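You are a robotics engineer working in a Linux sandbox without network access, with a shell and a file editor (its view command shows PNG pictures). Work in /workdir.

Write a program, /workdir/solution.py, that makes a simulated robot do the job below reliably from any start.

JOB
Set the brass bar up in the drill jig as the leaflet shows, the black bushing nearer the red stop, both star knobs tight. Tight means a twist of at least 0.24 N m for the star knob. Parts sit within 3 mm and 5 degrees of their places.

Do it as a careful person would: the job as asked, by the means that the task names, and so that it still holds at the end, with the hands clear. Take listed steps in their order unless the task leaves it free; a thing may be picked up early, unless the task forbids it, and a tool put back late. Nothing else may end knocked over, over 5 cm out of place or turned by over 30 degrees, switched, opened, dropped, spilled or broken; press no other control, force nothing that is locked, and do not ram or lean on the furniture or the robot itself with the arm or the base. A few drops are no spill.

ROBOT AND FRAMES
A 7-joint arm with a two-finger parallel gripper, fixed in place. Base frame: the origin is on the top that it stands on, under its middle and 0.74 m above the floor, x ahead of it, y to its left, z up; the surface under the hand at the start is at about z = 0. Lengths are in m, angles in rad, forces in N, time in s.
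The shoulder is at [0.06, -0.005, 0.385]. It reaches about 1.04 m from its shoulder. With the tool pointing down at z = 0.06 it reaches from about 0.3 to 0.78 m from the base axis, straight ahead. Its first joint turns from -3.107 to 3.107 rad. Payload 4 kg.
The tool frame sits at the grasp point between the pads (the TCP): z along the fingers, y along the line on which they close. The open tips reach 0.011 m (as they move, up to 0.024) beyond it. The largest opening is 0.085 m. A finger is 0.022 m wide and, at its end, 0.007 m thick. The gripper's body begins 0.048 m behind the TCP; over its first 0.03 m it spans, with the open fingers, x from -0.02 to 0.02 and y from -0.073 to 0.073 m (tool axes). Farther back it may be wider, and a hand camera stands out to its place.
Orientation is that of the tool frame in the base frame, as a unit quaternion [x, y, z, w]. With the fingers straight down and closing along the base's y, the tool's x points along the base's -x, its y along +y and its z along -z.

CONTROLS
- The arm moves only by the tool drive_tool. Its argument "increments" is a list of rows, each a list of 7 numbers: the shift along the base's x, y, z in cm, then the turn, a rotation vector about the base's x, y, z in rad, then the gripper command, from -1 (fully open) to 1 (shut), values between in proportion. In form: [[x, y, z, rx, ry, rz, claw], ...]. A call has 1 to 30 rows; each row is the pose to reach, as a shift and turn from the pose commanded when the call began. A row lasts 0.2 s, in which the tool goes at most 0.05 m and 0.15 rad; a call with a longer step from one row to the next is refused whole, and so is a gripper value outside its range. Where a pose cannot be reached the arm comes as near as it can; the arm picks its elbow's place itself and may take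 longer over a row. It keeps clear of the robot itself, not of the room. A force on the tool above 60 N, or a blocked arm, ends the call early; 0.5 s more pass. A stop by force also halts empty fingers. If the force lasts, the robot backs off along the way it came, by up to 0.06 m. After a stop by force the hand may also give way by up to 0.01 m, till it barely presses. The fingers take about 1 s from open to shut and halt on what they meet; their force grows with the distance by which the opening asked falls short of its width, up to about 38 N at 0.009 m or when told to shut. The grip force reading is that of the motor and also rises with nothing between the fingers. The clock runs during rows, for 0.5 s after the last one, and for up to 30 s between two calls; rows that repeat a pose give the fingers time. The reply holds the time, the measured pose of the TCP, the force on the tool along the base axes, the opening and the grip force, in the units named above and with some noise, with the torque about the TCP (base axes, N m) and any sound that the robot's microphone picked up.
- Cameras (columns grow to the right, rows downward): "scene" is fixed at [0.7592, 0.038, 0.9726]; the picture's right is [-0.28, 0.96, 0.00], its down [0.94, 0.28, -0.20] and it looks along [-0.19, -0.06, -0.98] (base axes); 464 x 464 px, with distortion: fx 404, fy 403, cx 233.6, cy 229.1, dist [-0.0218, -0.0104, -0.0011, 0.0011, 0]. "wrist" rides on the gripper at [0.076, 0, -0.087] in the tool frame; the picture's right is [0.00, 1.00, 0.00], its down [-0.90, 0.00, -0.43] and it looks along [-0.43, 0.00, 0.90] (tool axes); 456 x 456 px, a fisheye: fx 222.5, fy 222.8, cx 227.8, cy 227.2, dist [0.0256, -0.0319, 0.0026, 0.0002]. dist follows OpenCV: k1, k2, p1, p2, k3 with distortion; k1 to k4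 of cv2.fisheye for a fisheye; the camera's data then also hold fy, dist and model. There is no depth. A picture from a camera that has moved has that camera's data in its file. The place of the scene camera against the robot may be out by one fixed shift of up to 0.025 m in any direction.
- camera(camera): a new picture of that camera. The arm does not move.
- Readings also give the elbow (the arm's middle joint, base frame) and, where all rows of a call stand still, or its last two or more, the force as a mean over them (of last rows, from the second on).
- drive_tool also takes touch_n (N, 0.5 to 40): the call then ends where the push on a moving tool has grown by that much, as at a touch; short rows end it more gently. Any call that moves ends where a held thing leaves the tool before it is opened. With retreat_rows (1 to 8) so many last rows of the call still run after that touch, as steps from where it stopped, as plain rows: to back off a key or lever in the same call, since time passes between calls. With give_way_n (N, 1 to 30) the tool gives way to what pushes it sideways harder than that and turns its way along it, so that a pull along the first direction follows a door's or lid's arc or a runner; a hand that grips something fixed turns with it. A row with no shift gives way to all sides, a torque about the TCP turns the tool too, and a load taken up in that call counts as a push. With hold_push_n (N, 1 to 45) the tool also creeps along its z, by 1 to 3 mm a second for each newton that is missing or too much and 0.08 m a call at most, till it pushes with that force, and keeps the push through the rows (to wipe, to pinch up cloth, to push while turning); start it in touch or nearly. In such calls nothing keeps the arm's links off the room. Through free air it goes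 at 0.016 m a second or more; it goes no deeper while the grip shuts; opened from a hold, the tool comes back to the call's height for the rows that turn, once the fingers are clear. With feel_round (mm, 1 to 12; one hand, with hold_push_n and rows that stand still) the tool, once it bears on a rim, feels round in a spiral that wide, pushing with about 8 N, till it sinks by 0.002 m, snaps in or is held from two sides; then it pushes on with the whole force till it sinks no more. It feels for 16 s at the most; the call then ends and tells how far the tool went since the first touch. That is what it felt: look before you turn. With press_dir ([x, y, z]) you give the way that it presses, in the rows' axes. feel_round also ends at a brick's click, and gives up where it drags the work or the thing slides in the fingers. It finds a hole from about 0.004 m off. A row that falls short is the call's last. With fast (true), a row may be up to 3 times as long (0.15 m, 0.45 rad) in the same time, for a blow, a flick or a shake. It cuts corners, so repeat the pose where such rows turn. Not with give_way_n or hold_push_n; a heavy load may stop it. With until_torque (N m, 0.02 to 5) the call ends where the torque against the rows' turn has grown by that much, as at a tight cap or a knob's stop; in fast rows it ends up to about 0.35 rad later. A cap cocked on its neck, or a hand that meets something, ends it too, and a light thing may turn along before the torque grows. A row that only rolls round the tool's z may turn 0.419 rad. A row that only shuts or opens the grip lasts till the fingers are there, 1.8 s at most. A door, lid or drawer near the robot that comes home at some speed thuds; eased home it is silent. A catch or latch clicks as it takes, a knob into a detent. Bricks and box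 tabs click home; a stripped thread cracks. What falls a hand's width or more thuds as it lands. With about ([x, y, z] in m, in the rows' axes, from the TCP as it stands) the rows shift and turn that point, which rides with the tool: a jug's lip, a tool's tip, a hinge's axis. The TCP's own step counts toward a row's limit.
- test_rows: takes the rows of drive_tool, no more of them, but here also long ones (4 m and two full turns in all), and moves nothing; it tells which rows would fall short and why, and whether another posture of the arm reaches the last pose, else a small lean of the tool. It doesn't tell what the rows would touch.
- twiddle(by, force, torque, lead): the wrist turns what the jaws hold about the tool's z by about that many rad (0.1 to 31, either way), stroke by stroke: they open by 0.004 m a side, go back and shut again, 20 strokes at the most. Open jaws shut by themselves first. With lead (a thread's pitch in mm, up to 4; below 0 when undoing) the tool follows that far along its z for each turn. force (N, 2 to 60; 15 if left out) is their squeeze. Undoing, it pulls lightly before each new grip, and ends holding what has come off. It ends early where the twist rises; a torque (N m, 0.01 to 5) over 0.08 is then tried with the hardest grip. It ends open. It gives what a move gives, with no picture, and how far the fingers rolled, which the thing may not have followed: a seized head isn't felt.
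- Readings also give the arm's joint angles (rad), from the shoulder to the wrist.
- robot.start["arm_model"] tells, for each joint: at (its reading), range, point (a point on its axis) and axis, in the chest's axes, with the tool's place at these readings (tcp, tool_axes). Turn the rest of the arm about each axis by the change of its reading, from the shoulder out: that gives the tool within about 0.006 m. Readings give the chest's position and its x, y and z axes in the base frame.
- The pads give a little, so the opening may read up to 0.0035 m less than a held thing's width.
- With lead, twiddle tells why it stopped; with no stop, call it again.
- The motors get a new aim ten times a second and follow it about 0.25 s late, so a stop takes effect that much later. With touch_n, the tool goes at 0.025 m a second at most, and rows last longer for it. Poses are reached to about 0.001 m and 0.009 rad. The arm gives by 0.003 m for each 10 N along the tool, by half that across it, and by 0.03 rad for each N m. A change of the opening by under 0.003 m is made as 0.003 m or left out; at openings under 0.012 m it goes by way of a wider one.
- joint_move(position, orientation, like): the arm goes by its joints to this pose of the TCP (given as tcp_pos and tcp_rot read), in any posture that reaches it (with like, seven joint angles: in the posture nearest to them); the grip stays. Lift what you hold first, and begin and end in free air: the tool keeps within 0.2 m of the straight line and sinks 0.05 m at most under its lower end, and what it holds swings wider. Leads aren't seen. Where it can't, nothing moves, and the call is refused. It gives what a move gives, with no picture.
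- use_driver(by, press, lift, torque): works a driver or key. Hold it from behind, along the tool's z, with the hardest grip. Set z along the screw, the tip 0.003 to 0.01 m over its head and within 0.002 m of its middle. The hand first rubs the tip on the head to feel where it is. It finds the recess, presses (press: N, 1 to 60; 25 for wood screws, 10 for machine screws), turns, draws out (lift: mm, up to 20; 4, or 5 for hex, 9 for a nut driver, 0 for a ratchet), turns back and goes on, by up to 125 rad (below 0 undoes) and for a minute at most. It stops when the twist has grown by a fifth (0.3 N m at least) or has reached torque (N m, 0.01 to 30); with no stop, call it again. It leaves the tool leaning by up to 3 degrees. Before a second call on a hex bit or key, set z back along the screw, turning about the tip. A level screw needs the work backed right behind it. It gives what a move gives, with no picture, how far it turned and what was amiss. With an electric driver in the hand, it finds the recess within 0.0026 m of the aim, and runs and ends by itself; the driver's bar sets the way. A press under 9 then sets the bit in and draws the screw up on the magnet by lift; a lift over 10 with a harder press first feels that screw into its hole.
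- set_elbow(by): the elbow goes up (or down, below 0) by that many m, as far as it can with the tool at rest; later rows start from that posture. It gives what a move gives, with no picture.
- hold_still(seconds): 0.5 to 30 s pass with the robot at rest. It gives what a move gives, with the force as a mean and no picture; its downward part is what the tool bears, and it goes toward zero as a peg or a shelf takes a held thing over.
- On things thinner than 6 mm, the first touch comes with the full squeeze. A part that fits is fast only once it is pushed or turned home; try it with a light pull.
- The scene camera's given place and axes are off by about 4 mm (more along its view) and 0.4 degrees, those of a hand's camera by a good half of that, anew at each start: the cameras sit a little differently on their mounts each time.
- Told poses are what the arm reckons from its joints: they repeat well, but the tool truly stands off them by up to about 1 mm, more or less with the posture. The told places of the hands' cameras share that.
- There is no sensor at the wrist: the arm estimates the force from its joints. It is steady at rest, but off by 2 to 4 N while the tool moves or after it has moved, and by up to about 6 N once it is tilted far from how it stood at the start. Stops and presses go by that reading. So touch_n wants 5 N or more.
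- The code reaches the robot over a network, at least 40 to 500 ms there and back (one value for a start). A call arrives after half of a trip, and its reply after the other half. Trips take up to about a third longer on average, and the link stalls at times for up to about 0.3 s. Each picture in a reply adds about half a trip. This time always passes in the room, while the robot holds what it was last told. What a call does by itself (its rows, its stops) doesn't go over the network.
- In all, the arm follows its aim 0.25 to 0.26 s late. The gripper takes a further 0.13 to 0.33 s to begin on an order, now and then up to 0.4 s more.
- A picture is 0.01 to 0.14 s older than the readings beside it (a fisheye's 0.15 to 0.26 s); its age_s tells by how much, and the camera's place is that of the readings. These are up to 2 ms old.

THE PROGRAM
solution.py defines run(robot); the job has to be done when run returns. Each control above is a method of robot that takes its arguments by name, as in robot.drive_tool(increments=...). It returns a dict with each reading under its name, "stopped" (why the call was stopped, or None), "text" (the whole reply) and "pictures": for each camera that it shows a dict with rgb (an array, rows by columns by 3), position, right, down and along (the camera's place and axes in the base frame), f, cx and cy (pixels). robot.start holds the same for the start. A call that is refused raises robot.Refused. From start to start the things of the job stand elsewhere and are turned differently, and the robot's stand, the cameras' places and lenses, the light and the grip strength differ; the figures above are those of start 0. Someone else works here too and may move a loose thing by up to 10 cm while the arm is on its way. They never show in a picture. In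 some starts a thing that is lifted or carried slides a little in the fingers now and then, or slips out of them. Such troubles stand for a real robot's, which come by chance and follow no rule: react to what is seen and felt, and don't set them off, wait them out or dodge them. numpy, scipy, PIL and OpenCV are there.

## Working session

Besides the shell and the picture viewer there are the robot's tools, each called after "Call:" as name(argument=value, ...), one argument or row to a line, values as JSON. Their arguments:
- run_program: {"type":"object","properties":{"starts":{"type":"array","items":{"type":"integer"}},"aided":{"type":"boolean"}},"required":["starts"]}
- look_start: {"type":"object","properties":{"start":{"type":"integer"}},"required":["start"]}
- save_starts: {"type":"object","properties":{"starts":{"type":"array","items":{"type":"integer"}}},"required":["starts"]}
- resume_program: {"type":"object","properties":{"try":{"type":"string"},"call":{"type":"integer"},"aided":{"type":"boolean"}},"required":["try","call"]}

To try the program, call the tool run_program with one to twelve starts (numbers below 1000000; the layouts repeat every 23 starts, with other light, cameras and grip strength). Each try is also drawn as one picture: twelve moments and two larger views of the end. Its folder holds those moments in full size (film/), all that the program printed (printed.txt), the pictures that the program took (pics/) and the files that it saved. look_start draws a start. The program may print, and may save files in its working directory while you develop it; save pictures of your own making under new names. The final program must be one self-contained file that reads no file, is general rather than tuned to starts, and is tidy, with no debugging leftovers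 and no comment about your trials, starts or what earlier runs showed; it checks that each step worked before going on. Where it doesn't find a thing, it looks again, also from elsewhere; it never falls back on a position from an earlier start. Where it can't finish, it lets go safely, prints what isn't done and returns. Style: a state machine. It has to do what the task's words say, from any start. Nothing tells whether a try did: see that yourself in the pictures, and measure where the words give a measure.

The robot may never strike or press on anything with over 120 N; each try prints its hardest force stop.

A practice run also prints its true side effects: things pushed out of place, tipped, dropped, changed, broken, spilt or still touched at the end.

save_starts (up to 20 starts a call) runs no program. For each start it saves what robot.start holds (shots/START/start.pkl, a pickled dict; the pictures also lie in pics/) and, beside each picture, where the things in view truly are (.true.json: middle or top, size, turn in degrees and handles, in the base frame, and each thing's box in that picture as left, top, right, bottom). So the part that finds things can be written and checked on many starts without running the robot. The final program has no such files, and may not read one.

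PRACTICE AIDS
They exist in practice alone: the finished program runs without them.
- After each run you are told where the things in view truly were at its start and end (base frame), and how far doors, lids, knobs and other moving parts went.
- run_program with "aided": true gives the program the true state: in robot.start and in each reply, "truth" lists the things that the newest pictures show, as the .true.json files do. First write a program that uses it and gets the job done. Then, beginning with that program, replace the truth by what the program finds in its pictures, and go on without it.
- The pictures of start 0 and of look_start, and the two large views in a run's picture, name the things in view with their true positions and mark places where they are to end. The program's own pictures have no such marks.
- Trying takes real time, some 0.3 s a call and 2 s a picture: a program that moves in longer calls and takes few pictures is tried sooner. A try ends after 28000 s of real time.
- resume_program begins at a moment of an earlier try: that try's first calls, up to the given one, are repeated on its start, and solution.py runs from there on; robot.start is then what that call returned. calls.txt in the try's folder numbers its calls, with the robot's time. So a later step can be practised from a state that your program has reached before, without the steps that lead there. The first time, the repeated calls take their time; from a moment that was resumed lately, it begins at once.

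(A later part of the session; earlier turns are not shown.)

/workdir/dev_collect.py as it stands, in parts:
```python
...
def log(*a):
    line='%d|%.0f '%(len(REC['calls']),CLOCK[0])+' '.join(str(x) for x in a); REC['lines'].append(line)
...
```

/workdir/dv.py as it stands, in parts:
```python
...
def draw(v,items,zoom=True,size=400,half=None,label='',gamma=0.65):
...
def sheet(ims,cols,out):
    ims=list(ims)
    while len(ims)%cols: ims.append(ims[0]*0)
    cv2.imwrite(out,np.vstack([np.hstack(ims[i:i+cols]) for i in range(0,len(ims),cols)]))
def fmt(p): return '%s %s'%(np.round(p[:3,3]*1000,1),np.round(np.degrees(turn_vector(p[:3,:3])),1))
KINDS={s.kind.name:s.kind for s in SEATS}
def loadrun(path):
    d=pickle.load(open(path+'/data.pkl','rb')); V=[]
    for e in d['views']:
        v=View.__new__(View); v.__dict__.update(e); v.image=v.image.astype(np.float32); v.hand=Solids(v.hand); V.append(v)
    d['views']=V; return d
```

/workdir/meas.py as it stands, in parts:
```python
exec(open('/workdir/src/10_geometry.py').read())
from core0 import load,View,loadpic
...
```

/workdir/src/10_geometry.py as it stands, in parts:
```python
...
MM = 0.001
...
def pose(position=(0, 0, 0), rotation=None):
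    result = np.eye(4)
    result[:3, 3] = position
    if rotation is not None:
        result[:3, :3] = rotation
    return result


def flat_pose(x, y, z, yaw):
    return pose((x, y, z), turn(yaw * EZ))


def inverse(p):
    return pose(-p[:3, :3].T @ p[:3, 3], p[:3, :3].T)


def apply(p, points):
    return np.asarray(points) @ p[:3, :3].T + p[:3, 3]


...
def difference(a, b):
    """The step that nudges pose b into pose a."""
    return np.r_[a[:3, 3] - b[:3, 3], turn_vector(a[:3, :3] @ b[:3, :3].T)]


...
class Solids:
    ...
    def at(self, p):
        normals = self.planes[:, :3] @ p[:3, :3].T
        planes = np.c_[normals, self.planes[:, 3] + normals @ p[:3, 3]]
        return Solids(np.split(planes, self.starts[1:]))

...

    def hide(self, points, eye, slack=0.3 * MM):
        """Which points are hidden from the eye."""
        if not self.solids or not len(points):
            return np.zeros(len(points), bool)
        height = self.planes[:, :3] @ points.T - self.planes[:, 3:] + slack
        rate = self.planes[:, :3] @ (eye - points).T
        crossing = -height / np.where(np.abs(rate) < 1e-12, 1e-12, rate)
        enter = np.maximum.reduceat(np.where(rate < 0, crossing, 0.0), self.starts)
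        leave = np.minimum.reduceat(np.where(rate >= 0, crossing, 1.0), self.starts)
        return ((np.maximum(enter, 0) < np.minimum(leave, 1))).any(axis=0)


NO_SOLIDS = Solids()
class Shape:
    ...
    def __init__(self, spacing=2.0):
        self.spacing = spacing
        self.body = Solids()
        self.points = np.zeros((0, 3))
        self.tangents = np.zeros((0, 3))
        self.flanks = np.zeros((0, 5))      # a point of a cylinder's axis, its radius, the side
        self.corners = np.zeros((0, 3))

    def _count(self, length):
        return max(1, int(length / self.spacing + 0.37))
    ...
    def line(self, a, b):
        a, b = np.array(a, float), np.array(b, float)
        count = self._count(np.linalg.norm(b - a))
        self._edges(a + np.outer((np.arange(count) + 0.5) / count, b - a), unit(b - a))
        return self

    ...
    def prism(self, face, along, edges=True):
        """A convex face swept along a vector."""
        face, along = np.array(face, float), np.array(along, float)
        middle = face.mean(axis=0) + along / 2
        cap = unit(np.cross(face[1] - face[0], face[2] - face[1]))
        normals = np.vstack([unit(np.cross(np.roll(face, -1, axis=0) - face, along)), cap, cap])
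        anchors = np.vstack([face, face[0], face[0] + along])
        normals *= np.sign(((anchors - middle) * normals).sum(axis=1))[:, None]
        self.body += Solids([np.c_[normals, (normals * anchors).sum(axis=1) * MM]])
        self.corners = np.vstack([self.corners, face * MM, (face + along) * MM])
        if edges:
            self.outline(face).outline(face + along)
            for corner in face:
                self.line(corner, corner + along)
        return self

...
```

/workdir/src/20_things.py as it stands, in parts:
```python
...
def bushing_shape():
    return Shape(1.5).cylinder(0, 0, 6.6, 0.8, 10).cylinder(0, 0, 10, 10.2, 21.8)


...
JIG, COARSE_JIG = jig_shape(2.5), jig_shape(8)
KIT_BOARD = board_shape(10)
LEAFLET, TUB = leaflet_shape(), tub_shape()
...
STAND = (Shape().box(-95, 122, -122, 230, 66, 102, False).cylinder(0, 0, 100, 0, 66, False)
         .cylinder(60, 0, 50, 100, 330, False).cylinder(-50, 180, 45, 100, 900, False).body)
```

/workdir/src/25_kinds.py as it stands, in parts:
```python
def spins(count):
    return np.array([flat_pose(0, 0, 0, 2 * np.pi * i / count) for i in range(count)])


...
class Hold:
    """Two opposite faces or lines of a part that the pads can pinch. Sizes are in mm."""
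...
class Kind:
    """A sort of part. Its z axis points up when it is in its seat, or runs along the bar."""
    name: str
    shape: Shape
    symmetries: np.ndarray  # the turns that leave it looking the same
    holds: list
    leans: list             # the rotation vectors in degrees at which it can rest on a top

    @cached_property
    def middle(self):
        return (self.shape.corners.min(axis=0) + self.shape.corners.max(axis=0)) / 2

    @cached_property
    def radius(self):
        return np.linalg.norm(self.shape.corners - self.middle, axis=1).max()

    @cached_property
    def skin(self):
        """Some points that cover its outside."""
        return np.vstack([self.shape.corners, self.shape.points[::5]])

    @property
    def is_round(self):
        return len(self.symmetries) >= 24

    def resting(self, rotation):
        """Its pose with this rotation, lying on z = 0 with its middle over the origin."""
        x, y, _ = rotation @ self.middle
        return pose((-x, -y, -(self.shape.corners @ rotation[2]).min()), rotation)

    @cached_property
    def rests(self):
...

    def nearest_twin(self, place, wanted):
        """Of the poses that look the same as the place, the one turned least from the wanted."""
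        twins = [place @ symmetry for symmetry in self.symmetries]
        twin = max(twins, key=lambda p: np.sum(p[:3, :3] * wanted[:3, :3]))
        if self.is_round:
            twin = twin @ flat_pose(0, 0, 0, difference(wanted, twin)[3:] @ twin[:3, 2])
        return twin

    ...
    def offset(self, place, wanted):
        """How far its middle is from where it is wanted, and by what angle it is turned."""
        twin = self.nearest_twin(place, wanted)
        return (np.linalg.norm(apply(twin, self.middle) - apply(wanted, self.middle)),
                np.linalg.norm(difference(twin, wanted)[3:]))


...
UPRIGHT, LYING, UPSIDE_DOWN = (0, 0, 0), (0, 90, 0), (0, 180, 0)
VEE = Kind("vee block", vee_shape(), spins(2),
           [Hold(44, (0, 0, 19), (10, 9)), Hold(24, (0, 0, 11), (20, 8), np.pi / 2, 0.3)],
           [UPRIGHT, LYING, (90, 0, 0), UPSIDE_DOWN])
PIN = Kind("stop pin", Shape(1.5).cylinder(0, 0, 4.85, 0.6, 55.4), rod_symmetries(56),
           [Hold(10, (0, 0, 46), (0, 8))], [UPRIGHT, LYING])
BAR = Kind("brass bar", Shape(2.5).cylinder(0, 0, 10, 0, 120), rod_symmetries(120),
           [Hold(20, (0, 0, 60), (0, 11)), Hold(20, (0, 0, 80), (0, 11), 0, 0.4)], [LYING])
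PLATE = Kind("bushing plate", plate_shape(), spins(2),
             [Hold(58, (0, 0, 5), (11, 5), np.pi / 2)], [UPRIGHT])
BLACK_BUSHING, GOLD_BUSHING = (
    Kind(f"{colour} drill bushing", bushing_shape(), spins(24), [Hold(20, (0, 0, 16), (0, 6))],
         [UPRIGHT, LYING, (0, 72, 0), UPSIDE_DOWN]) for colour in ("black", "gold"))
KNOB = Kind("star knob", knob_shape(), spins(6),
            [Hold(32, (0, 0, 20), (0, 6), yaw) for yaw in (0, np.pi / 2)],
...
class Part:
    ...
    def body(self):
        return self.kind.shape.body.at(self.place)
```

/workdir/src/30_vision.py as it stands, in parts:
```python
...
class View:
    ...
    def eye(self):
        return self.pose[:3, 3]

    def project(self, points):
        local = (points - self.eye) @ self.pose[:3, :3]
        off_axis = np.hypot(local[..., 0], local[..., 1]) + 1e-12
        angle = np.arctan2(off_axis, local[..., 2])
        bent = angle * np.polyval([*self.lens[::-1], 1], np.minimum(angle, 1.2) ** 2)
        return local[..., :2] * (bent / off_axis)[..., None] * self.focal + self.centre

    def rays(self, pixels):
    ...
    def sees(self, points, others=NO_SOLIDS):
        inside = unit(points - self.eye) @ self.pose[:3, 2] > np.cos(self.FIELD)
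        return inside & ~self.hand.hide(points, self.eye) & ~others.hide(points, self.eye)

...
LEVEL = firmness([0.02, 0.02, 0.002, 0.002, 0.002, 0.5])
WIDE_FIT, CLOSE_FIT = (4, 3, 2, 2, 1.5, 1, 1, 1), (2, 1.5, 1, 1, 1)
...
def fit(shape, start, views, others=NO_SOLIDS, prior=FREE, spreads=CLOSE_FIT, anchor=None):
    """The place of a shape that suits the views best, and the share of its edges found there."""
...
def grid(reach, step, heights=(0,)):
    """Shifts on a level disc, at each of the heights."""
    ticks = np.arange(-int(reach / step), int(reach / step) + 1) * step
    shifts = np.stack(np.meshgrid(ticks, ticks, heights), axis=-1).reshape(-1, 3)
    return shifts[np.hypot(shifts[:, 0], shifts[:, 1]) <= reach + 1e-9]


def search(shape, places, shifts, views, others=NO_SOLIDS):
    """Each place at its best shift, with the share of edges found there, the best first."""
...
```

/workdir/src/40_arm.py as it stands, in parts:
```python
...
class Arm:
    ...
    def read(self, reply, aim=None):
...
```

View /workdir/v/a.png

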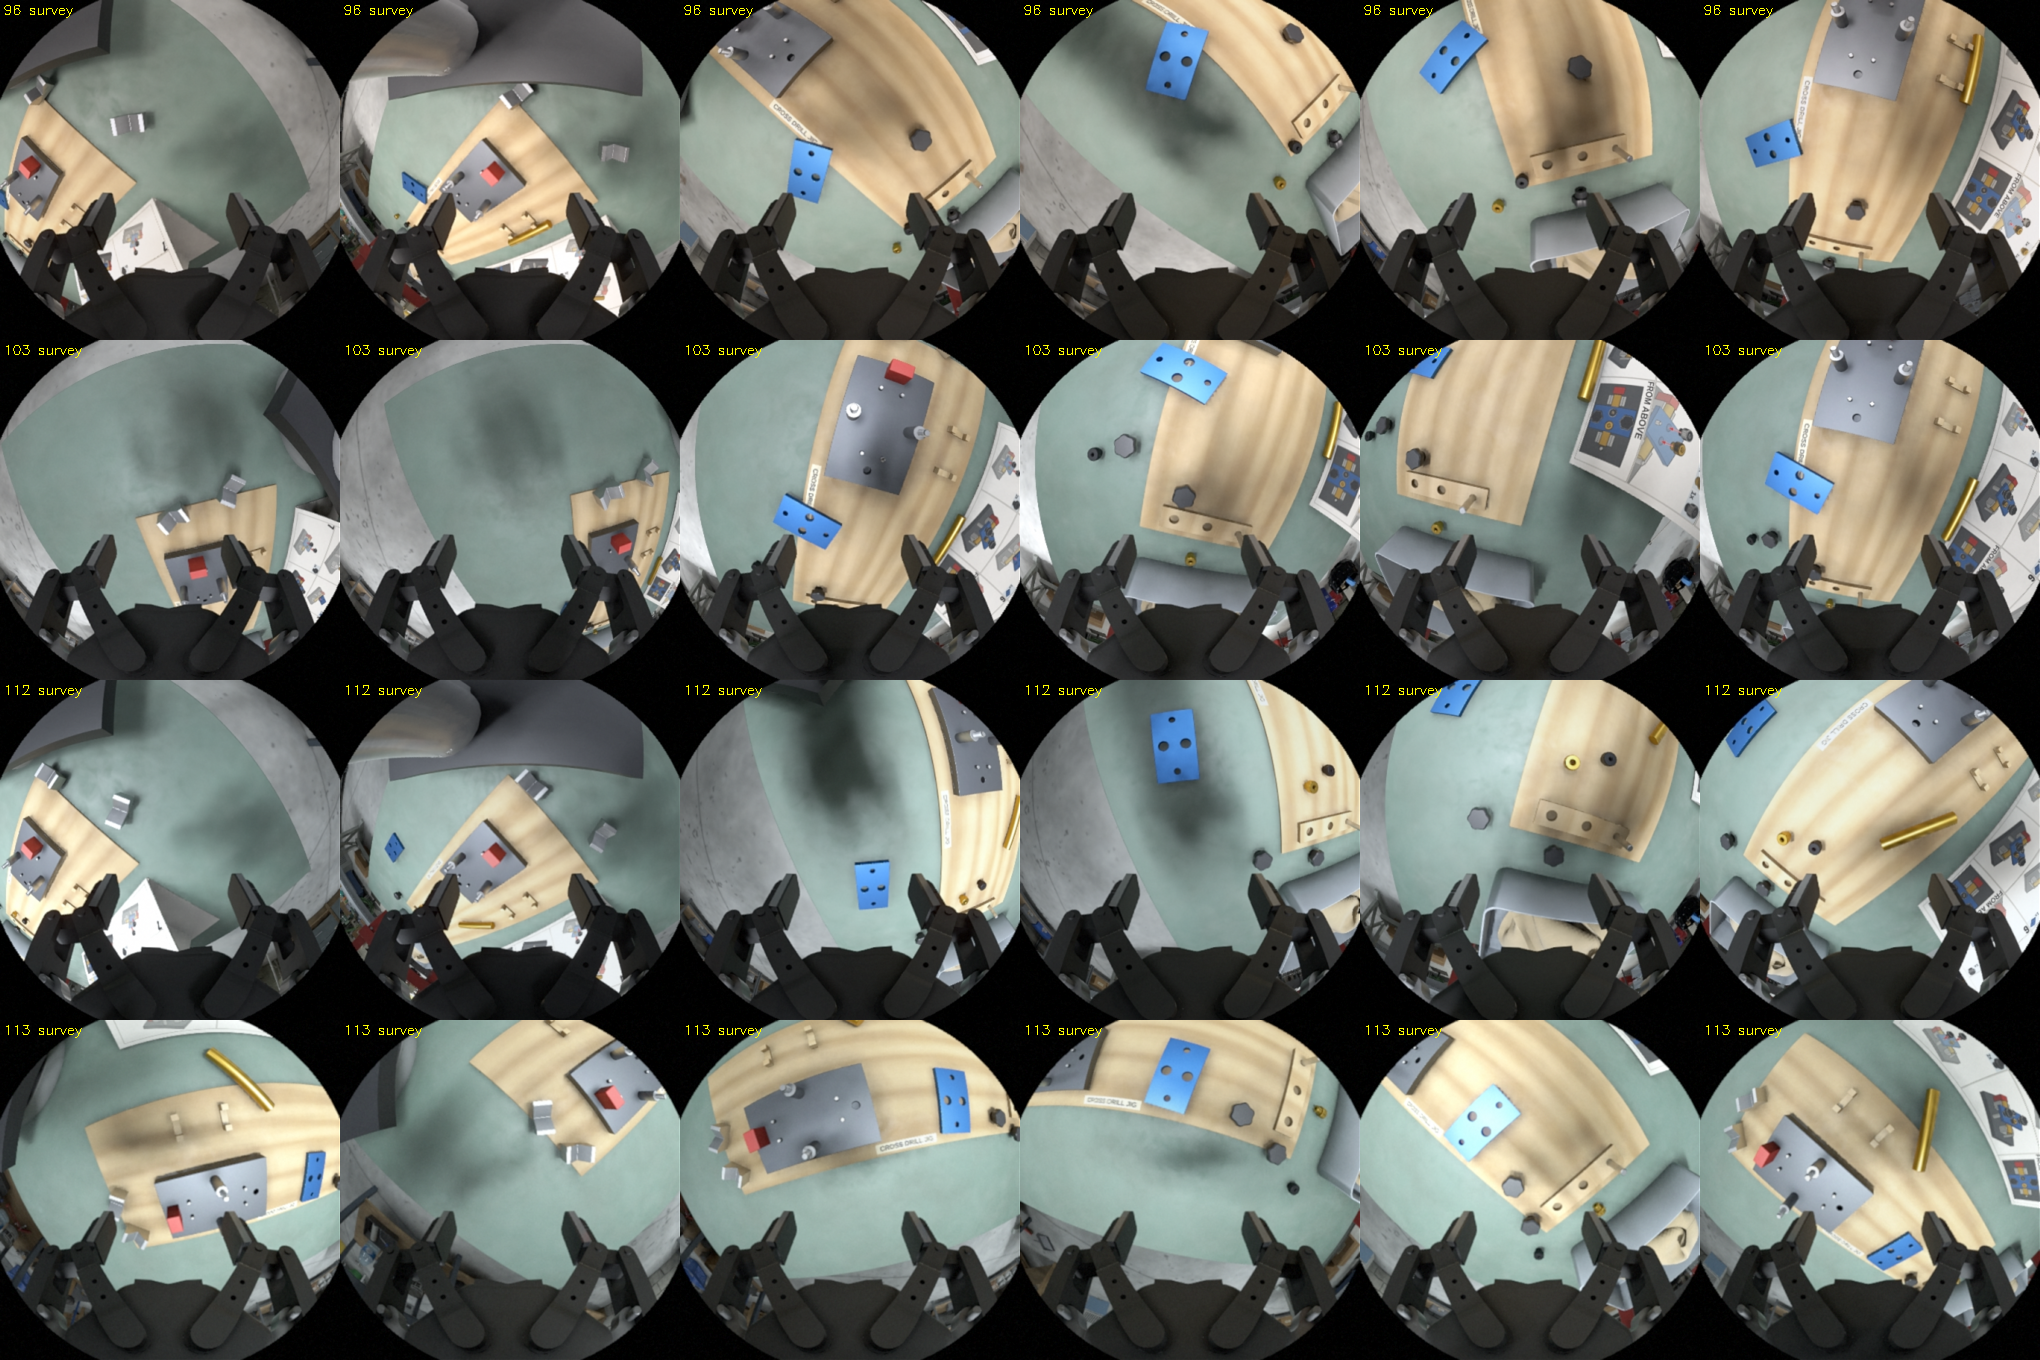

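```bash
cd /workdir && export OMP_NUM_THREADS=1 OPENBLAS_NUM_THREADS=1 && cat > u2.py <<'E'
from dv import *
def chroma(im):
    l=np.log(im+8); return np.stack([l[...,0]-l[...,1],l[...,2]-l[...,1]],-1)
def sample(v,pts,others=NO_SOLIDS):
    pts=pts[v.sees(pts,others)]; px=np.rint(v.project(pts)).astype(int); return v.image[px[:,1],px[:,0]]
rng=np.random.default_rng(0)
W=np.full((900,1200,3),255,np.uint8)
cols={'vee block':(255,0,255),'stop pin':(0,0,255),'brass bar':(0,140,255),'bushing plate':(255,100,0),'black drill bushing':(0,0,0),'gold drill bushing':(0,220,220),'star knob':(150,150,150)}
def plot(c,col):
    for a,b in c:
        x,y=int(600+a*600),int(300-b*400)
        if 0<=x<1199 and 0<=y<899: W[y:y+2,x:x+2]=col
for S in (93,94,96,97,98,103,106,108,110,112,113,114):
    d=loadrun(f'runs/013_start{S}'); J=d['jig']; V=[v for v in d['views'] if v.state=='survey']
    g=np.c_[rng.uniform(-.25,.45,3000),rng.uniform(-.2,.2,3000),np.zeros(3000)]
    on=(g[:,0]>-.16)&(g[:,0]<.42)&(g[:,1]>-.05)&(g[:,1]<.16); off=(g[:,0]<-.18)|(g[:,1]<-.09)
    oth=JIG.body.at(J)+STAND
    for n,p,_ in d['parts']: oth+=KINDS[n].shape.body.at(p)
    wood=np.vstack([sample(v,apply(J,g[on]+(0,0,.0065)),oth) for v in V]); mat=np.vstack([sample(v,apply(J,g[off]),oth) for v in V])
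    cw,cm=chroma(wood),chroma(mat); m=np.median(cm,0)
    print(S,'wood',np.median(wood,0).round(),np.median(cw,0),'mat',np.median(mat,0).round(),m,np.percentile(cm-m,[3,97],axis=0).ravel(), 'per view',np.ptp([np.median(chroma(sample(v,apply(J,g[off]),oth)),0) for v in V if v.sees(apply(J,g[off])).sum()>50],axis=0))
    o=m-(-.19,-.09)
    plot(cw[::20]-o,(40,90,150)); plot(cm[::20]-o,(0,160,0))
    for n,p,_ in d['parts']:
        k=KINDS[n]; q=k.middle+(k.shape.corners[rng.integers(len(k.shape.corners),size=12)]-k.middle)*rng.uniform(0,.7,(12,1))
        plot(chroma(np.vstack([sample(v,apply(p,q)) for v in V]))-o,cols[n])
cv2.line(W,(600,0),(600,900),(0,0,0)); cv2.line(W,(0,300),(1200,300),(0,0,0)); cv2.imwrite('v/a.png',W)
E
python u2.py
```

```text
93 wood [209. 179. 137.] [ 0.14 -0.25] mat [149. 170. 160.] [-0.12 -0.06] [-0.04 -0.02  0.02  0.02] per view [0.03 0.01]
94 wood [212. 177. 127.] [ 0.17 -0.32] mat [151. 167. 148.] [-0.09 -0.11] [-0.04 -0.03  0.02  0.02] per view [0.02 0.01]
96 wood [199. 165. 120.] [ 0.18 -0.29] mat [147. 162. 148.] [-0.09 -0.09] [-0.03 -0.02  0.03  0.02] per view [0.02 0.01]
97 wood [223. 181. 141.] [ 0.2  -0.25] mat [159. 170. 161.] [-0.06 -0.05] [-0.03 -0.01  0.02  0.02] per view [0.01 0.01]
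98 wood [182. 154. 114.] [ 0.16 -0.28] mat [118. 135. 124.] [-0.12 -0.08] [-0.03 -0.02  0.03  0.03] per view [0.02 0.01]
103 wood [182. 159. 121.] [ 0.13 -0.25] mat [122. 144. 138.] [-0.15 -0.04] [-0.03 -0.02  0.03  0.02] per view [0.03 0.01]
106 wood [217. 178. 128.] [ 0.2  -0.31] mat [153. 162. 144.] [-0.06 -0.12] [-0.02 -0.01  0.02  0.02] per view [0.01 0.01]
108 wood [245. 213. 160.] [ 0.13 -0.27] mat [161. 180. 164.] [-0.11 -0.09] [-0.03 -0.02  0.03  0.02] per view [0.01 0.01]
110 wood [204. 183. 149.] [ 0.1 -0.2] mat [134. 160. 159.] [-0.17  0.  ] [-0.04 -0.02  0.03  0.02] per view [0.02 0.01]
112 wood [222. 203. 161.] [ 0.09 -0.22] mat [146. 173. 167.] [-0.16 -0.03] [-0.03 -0.02  0.03  0.02] per view [0.02 0.01]
113 wood [204. 184. 144.] [ 0.09 -0.24] mat [144. 171. 163.] [-0.17 -0.05] [-0.03 -0.01  0.02  0.02] per view [0.01 0.01]
114 wood [160. 131.  93.] [ 0.18 -0.31] mat [107. 119. 107.] [-0.09 -0.1 ] [-0.04 -0.02  0.03  0.03] per view [0.01 0.01]
```

View /workdir/v/a.png

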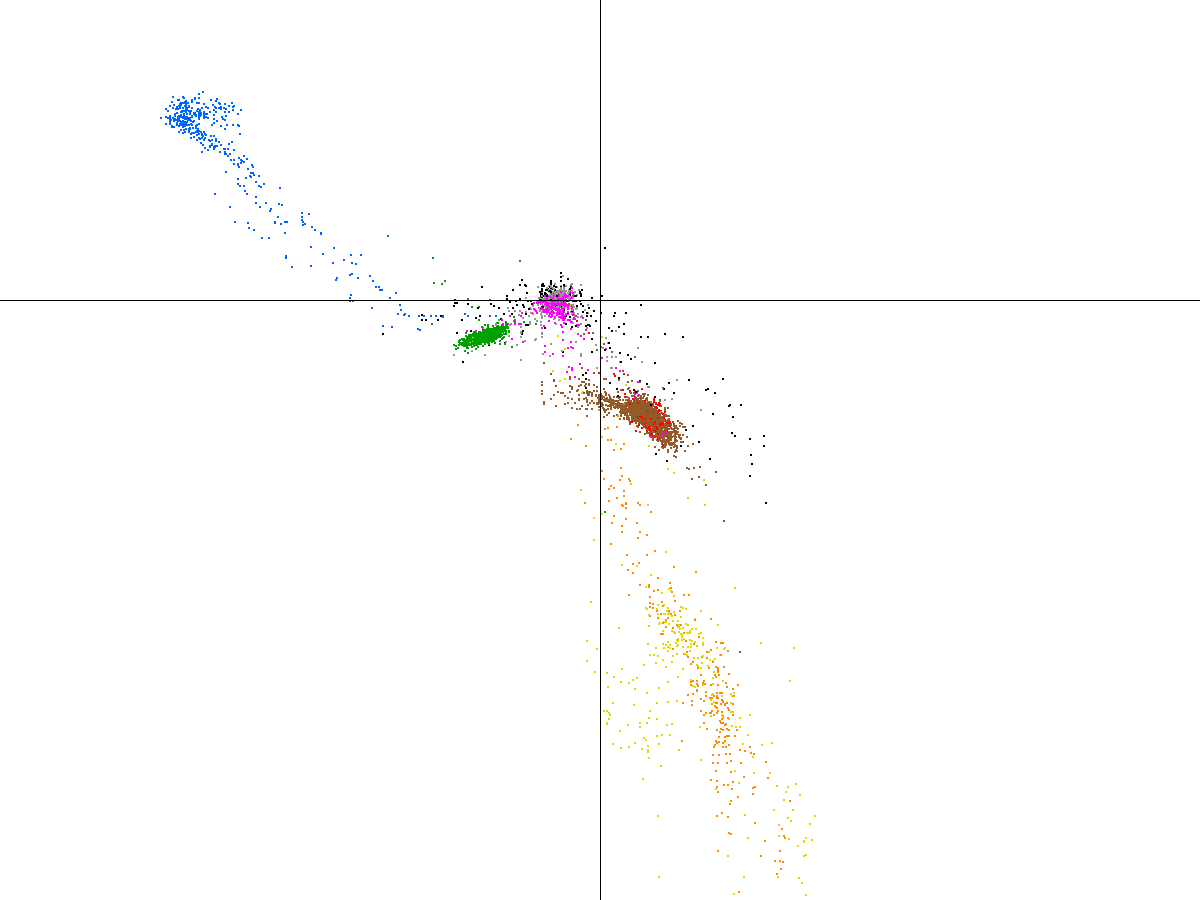

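```bash
cd /workdir && export OMP_NUM_THREADS=1 OPENBLAS_NUM_THREADS=1 && python - <<'E'
import re
p='src/25_kinds.py'; s=open(p).read()
s=s.replace('''    name: str
    shape: Shape
    symmetries''','''    name: str
    colour: str
    shape: Shape
    symmetries''')
s=s.replace('''    def nearest_twin(self, place, wanted):
        """Of the poses that look the same as the place, the one turned least from the wanted."""
        twins = [place @ symmetry for symmetry in self.symmetries]
        twin = max(twins, key=lambda p: np.sum(p[:3, :3] * wanted[:3, :3]))
''','''    @cached_property
    def guesses(self):
        """For each rest, its poses at all the headings that look different."""
        count = 12 * int(self.radius / 0.011 + 1)
        guesses = []
        for rest in self.rests:
            turned = spins(count) @ rest
            period = next((i for i in range(1, count) if self.offset(turned[i], rest)[1] < 0.01), count)
            guesses.append(turned[:period])
        return guesses

    def nearest_twin(self, place, wanted):
        """Of the poses that look the same as the place, the one turned least from the wanted."""
        twins = place @ self.symmetries
        twin = twins[np.einsum("nij,ij->n", twins[:, :3, :3], wanted[:3, :3]).argmax()]
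''')
s=s.replace('Kind("vee block", ','Kind("vee block", "grey", ').replace('Kind("stop pin", ','Kind("stop pin", "grey", ').replace('Kind("brass bar", ','Kind("brass bar", "brass", ').replace('Kind("bushing plate", ','Kind("bushing plate", "blue", ').replace('Kind("star knob", ','Kind("star knob", "grey", ')
s=s.replace('''    Kind(f"{colour} drill bushing", bushing_shape(), spins(24), [Hold(20, (0, 0, 16), (0, 6))],
         [UPRIGHT, LYING, (0, 72, 0), UPSIDE_DOWN]) for colour in ("black", "gold"))''','''    Kind(f"{name} drill bushing", colour, bushing_shape(), spins(24),
         [Hold(20, (0, 0, 16), (0, 6))], [UPRIGHT, LYING, (0, 72, 0), UPSIDE_DOWN])
    for name, colour in (("black", "grey"), ("gold", "brass")))''')
open(p,'w').write(s)
p='src/10_geometry.py'; s=open(p).read()
s=s.replace('''        self.corners = np.zeros((0, 3))

''','''        self.hulls = []                     # the corners of each solid

    @cached_property
    def corners(self):
        return np.vstack(self.hulls)

''')
s=s.replace('''        self.corners = np.vstack([self.corners, face * MM, (face + along) * MM])
''','''        self.hulls.append(np.vstack([face, face + along]) * MM)
''')
s=s.replace('''    def hide(self, points, eye''','''    def tops(self, points):
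        """The height of the highest solid over or under each point, and 0 where there is none."""
        rise = self.planes[:, 2:3]
        reach = (self.planes[:, 3:] - self.planes[:, :2] @ points[:, :2].T) / np.where(rise, rise, 1e-9)
        top = np.minimum.reduceat(np.where(rise >= 0, reach, np.inf), self.starts)
        bottom = np.maximum.reduceat(np.where(rise < 0, reach, -1.0), self.starts)
        return np.where(top > bottom, top, 0).max(axis=0, initial=0)

    def hide(self, points, eye''')
open(p,'w').write(s)
E
cat > u3.py <<'E'
from dv import *
for k in KINDS.values(): print(k.name,round(k.radius*1000),[len(g) for g in k.guesses])
S=(JIG.body+KIT_BOARD.body).at(flat_pose(0,0,0,0.0)); print(S.tops(np.array([(0,0,0),(.2,0,0),(.395,0,0),(0,.038,0),(1,1,0),(-.07,0,0)]))*1000)
d=loadrun('runs/013_start96'); ims=[]
for S in (96,106,112,113,94,108):
  d=loadrun(f'runs/013_start{S}'); V=d['views']
  for n,p,i in d['parts']:
    k=KINDS[n]; tilt=np.degrees(np.arccos(p[2,2]))
    if k is not BAR and tilt>1:
        print(S,n,fmt(p),round(tilt))
        for v in V[i:i+2]: ims.append(draw(v,[(k.shape,p,NO_SOLIDS)],size=250,label=f'{S} {n[:5]} {tilt:.0f}',half=45))
sheet(ims,8,'v/a.png')
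E
python u3.py
```

```text
vee block 29 [18, 36, 36, 18]
stop pin 28 [1, 18]
brass bar 61 [36]
bushing plate 60 [36]
black drill bushing 14 [1, 24, 24, 1]
gold drill bushing 14 [1, 24, 24, 1]
star knob 21 [4, 24, 24, 24, 24, 4]
[25.5  6.  16.  82.   0.  58.6]
96 star knob [ 641.  -324.2   17.8] [95.5  5.7 62.3] 89
96 bushing plate [ 364.4 -236.8    4. ] [ -3.9  -3.8 162.6] 4
96 vee block [136.5  65.4   3.8] [-9.8 -3.8 39.5] 10
106 vee block [ 101.  -310.6    4.1] [  0.6 -19.7 -11.5] 20
112 vee block [151.6  83.9   2.6] [-17.9   6.4 138. ] 15
113 gold drill bushing [740.1 284.5   8.3] [-101.   -43.   -99.5] 91
94 star knob [729.6 117.5  10.4] [63.2 19.3 56.1] 63
108 black drill bushing [631.3 152.4  10. ] [100.3 -40.6 102.4] 89
108 bushing plate [545.2  73.2   5.3] [ 4.6  2.4 28.3] 5
108 vee block [ 291.8 -140.5    5.4] [  8.6 -11.7  19.6] 14
```

View /workdir/v/a.png

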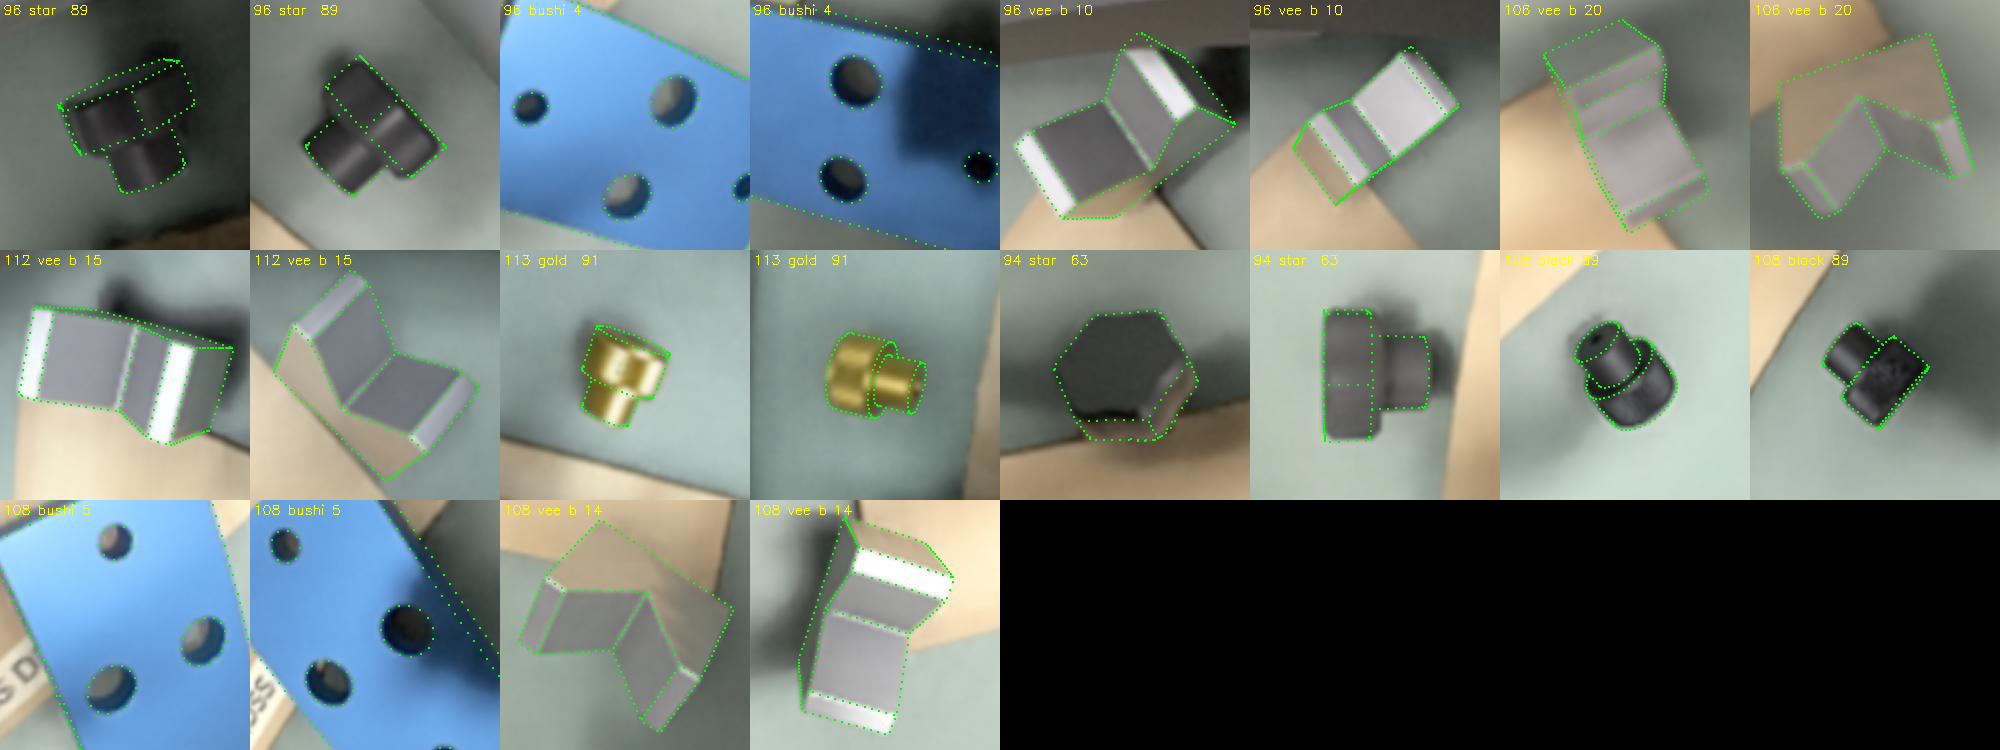

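```bash
cd /workdir && export OMP_NUM_THREADS=1 OPENBLAS_NUM_THREADS=1 && python - <<'E'
p='src/30_vision.py'; s=open(p).read()
s=s.replace('''    def project(self, points):''','''    @cached_property
    def hues(self):
        """For each pixel, the logarithms of red over green and of blue over green."""
        logs = np.log(self.image + 8)
        return logs[..., ::2] - logs[..., 1:2]

    def hues_at(self, points):
        pixels = np.clip(self.project(points) + 0.5, 0, min(self.image.shape[:2]) - 1).astype(int)
        return self.hues[pixels[:, 1], pixels[:, 0]]

    def project(self, points):''')
open(p,'w').write(s)
E
cat > src/35_finding.py <<'E'


# ---------------------------------------------------------------- finding things

# Hues as they differ from the mat's. A pixel has the colour of the nearest entry.
PALETTE = [("mat", (0, 0)), ("wood", (0.13, -0.1)), ("wood", (0.26, -0.2)), ("wood", (0.36, -0.33)),
           ("grey", (0.115, 0.09)), ("blue", (-0.2, 0.1)), ("brass", (0.3, -0.62)), ("red", (0.8, 0.1))]
RED_STOP = np.array([-71, 0, 52]) * MM


def lattice(x0, x1, y0, y1, step):
    """Points on z = 0, rows by columns by 3."""
    x, y = np.meshgrid(np.arange(x0, x1 + 1e-6, step), np.arange(y0, y1 + 1e-6, step))
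    return np.stack([x, y, 0 * x], axis=-1)


def red_spots(view):
    """The places of red patches that are of the stop's size if they are at its height."""
    red = (view.hues[..., 0] > 0.5) & (view.hues[..., 1] > -0.3)
    _, _, stats, centres = cv2.connectedComponentsWithStats(red.astype(np.uint8))
    for area, ray in zip(stats[1:, cv2.CC_STAT_AREA], view.rays(centres[1:])):
        distance = (RED_STOP[2] - view.eye[2]) / min(ray[2], -0.01)
        if ray[2] < -0.5 and 2e-4 < area * (distance / view.focal[0]) ** 2 < 3e-3:
            yield view.eye + distance * ray


def find_jig(views):
    """The jig's frame and the share of its own and the board's edges found there."""
    found = [(None, 0)]
    for view in views:
        for spot in red_spots(view):
            places = pose(spot) @ spins(120) @ pose(-RED_STOP)
            for place, _ in search(COARSE_JIG, places, grid(0.014, 0.002), [view])[:2]:
                place, share = fit(JIG, place, views, prior=LEVEL, spreads=WIDE_FIT)
                _, board_share = fit(KIT_BOARD, place, views, JIG.body.at(place), LEVEL, (2, 2))
                found.append((place, min(share, board_share)))
    return max(found, key=lambda result: result[1])


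def find_standing(shape, jig, zone, views, others):
    """The place and edge share of a large thing that stands in a zone of the jig's frame."""
    places = [jig @ flat_pose(x, y, 0, yaw) for x, y, _ in lattice(*zone, 0.04).reshape(-1, 3)
              for yaw in np.radians(np.arange(-15, 16, 3))]
    best = search(shape, places, grid(0.029, 0.003), views, others)[:6]
    return max((fit(shape, place, views, others, LEVEL, WIDE_FIT + (2,)) for place, _ in best),
               key=lambda result: result[1])


def mat_hue(jig, views, others):
    """The usual hue of the bench round the board."""
    points = lattice(-0.25, 0.45, -0.18, 0.2, 0.01).reshape(-1, 3)
    points = apply(jig, points[KIT_BOARD.body.distance(points) > 0.01])
    return np.median(np.vstack([view.hues_at(points[view.sees(points, others)]) for view in views]),
                     axis=0)
E
cat > u4.py <<'E'
from dv import *
for S in (93,94,96,97,98,103,106,108,110,112,113,114):
    d=loadrun(f'runs/013_start{S}'); J=d['jig']; V=[v for v in d['views'] if v.state=='overview']; out=[]
    t=time.time()
    for n in (1,2,3,4):
        p,s=find_jig(V[n-1:n]); out.append('%.2f%s'%(s,'' if p is None or np.linalg.norm(difference(p,J)*(1,1,1,.2,.2,.2))<0.02 else 'X'))
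    t=time.time(); p,s=find_jig(V); t=time.time()-t
    H=[v for v in d['views'] if v.state in('overview','high')]; oth=JIG.body.at(p)+STAND; t1=time.time()
    L,ls=find_standing(LEAFLET,p,(-0.05,0.35,0.27,0.39),H,oth); t2=time.time(); T,ts=find_standing(TUB,p,(0.58,0.70,-0.02,0.14),H,oth+LEAFLET.body.at(L)); t3=time.time()
    lt=[x for x in d['truth'] if 'leaflet' in x['name']]
    print(S,out,'%.2f'%s,difference(p,J)[[0,1,2,5]]*1000,'%.0fs'%t,'L',fmt(inverse(p)@L),'%.2f'%ls,lt and (L[:2,3]-lt[0]['centre'][:2])*1000,'%.0fs'%(t2-t1),'T',fmt(inverse(p)@T),'%.2f'%ts,'%.0fs'%(t3-t2),mat_hue(p,H,oth))
E
python u4.py
```

```text
93 ['0.14', '0.14', '0.13', '0.01X'] 0.10 [ 1.2   1.18 -1.87  7.66] 6s L [180.4 347.1   0.7] [ 0.  -0.   1.2] 0.13 [-5.3   1.39] 7s T [634.2  62.    0.5] [ 0.   0.  -0.4] 0.15 3s [-0.12 -0.06]
94 ['0.15', '0.00', '0.16', '0.14'] 0.14 [-0.08 -0.01  2.18 -0.24] 4s L [163.6 343.1   2.5] [-0.   0.  -0.6] 0.15 [-1.79 -0.58] 7s T [637.3  64.5  -0.1] [-0.   0.   0.1] 0.17 2s [-0.09 -0.11]
96 ['0.15', '0.16', '0.15', '0.16'] 0.14 [ 0.96 -1.04  0.15 -4.5 ] 8s L [ 38.8 312.3   0.9] [-0.  -0.   2.2] 0.17 [2.59 0.46] 6s T [638.5  66.2  -2.4] [ 0.  -0.   0.3] 0.16 2s [-0.09 -0.09]
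97 ['0.16', '0.01X', '0.14', '0.15'] 0.13 [1.47 1.69 2.15 1.09] 6s L [202.8 333.1   2.4] [-0.  0.  3.] 0.11 [-1.86  2.43] 5s T [637.3  64.2  -0.1] [-0. -0. -0.] 0.14 2s [-0.06 -0.05]
98 ['0.01X', '0.15', '0.16', '0.04X'] 0.13 [ 1.97 -0.83  2.48  4.1 ] 4s L [105.2 349.    2.3] [-0.   0.   2.7] 0.13 [2.21 1.2 ] 6s T [639.6  60.4  -0.1] [ 0.   0.  -0.5] 0.15 2s [-0.12 -0.07]
103 ['0.15', '0.00', '0.15', '0.02X'] 0.11 [ 0.15  2.38 -3.66  1.71] 2s L [102.3 312.8   1.4] [-0.   0.  -0.7] 0.11 [0.55 5.01] 5s T [635.6  62.4   0.5] [ 0.   0.  -0.1] 0.15 2s [-0.15 -0.04]
106 ['0.01X', '0.02X', '0.02X', '0.11'] 0.09 [ 4.93  0.71 -1.56  5.49] 3s L [ 83.8 355.1   1. ] [-0.  -0.   0.2] 0.12 [4.7  3.73] 5s T [637.   64.1  -0. ] [ 0.   0.  -0.6] 0.16 2s [-0.05 -0.12]
108 ['0.16', '0.02X', '0.15', '0.02X'] 0.14 [ 0.49  0.46 -0.61  4.4 ] 4s L [132.1 322.    2.4] [-0. -0.  6.] 0.15 [-0.13  2.54] 6s T [639.4  60.8   0.4] [0.  0.  0.3] 0.13 2s [-0.11 -0.09]
110 ['0.10', '0.10', '0.10', '0.05X'] 0.13 [ 2.06 -0.77 -9.72  3.04] 4s L [149.5 333.5   1.8] [-0.   0.  -2.6] 0.13 [2.02 4.37] 5s T [639.2  68.1   1.1] [ 0.   0.  -0.4] 0.16 2s [-0.16  0.  ]
112 ['0.15', '0.12', '0.16', '0.16'] 0.12 [ 1.25 -3.   -0.   -5.64] 7s L [ 38.8 318.2   0.4] [-0.  -0.   7.3] 0.15 [ 2.23 -1.53] 7s T [636.7  64.4  -3.2] [ 0.  -0.   0.2] 0.15 3s [-0.16 -0.03]
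113 ['0.13', '0.10', '0.12X', '0.10'] 0.13 [ 1.8   0.64 -6.07  1.29] 5s L [131.7 355.8   2.9] [-0. -0. -2.] 0.14 [-0.18  2.06] 6s T [637.5  64.8  -0.8] [ 0.  -0.   0.1] 0.13 2s [-0.17 -0.05]
114 ['0.15', '0.02X', '0.14', '0.03X'] 0.15 [ 0.03 -0.12 -0.58  2.61] 3s L [130.8 346.9   2.5] [-0.  -0.   2.6] 0.16 [-0.3   1.54] 5s T [638.   65.9  -2.1] [-0.   0.  -0.2] 0.16 2s [-0.09 -0.1 ]
```

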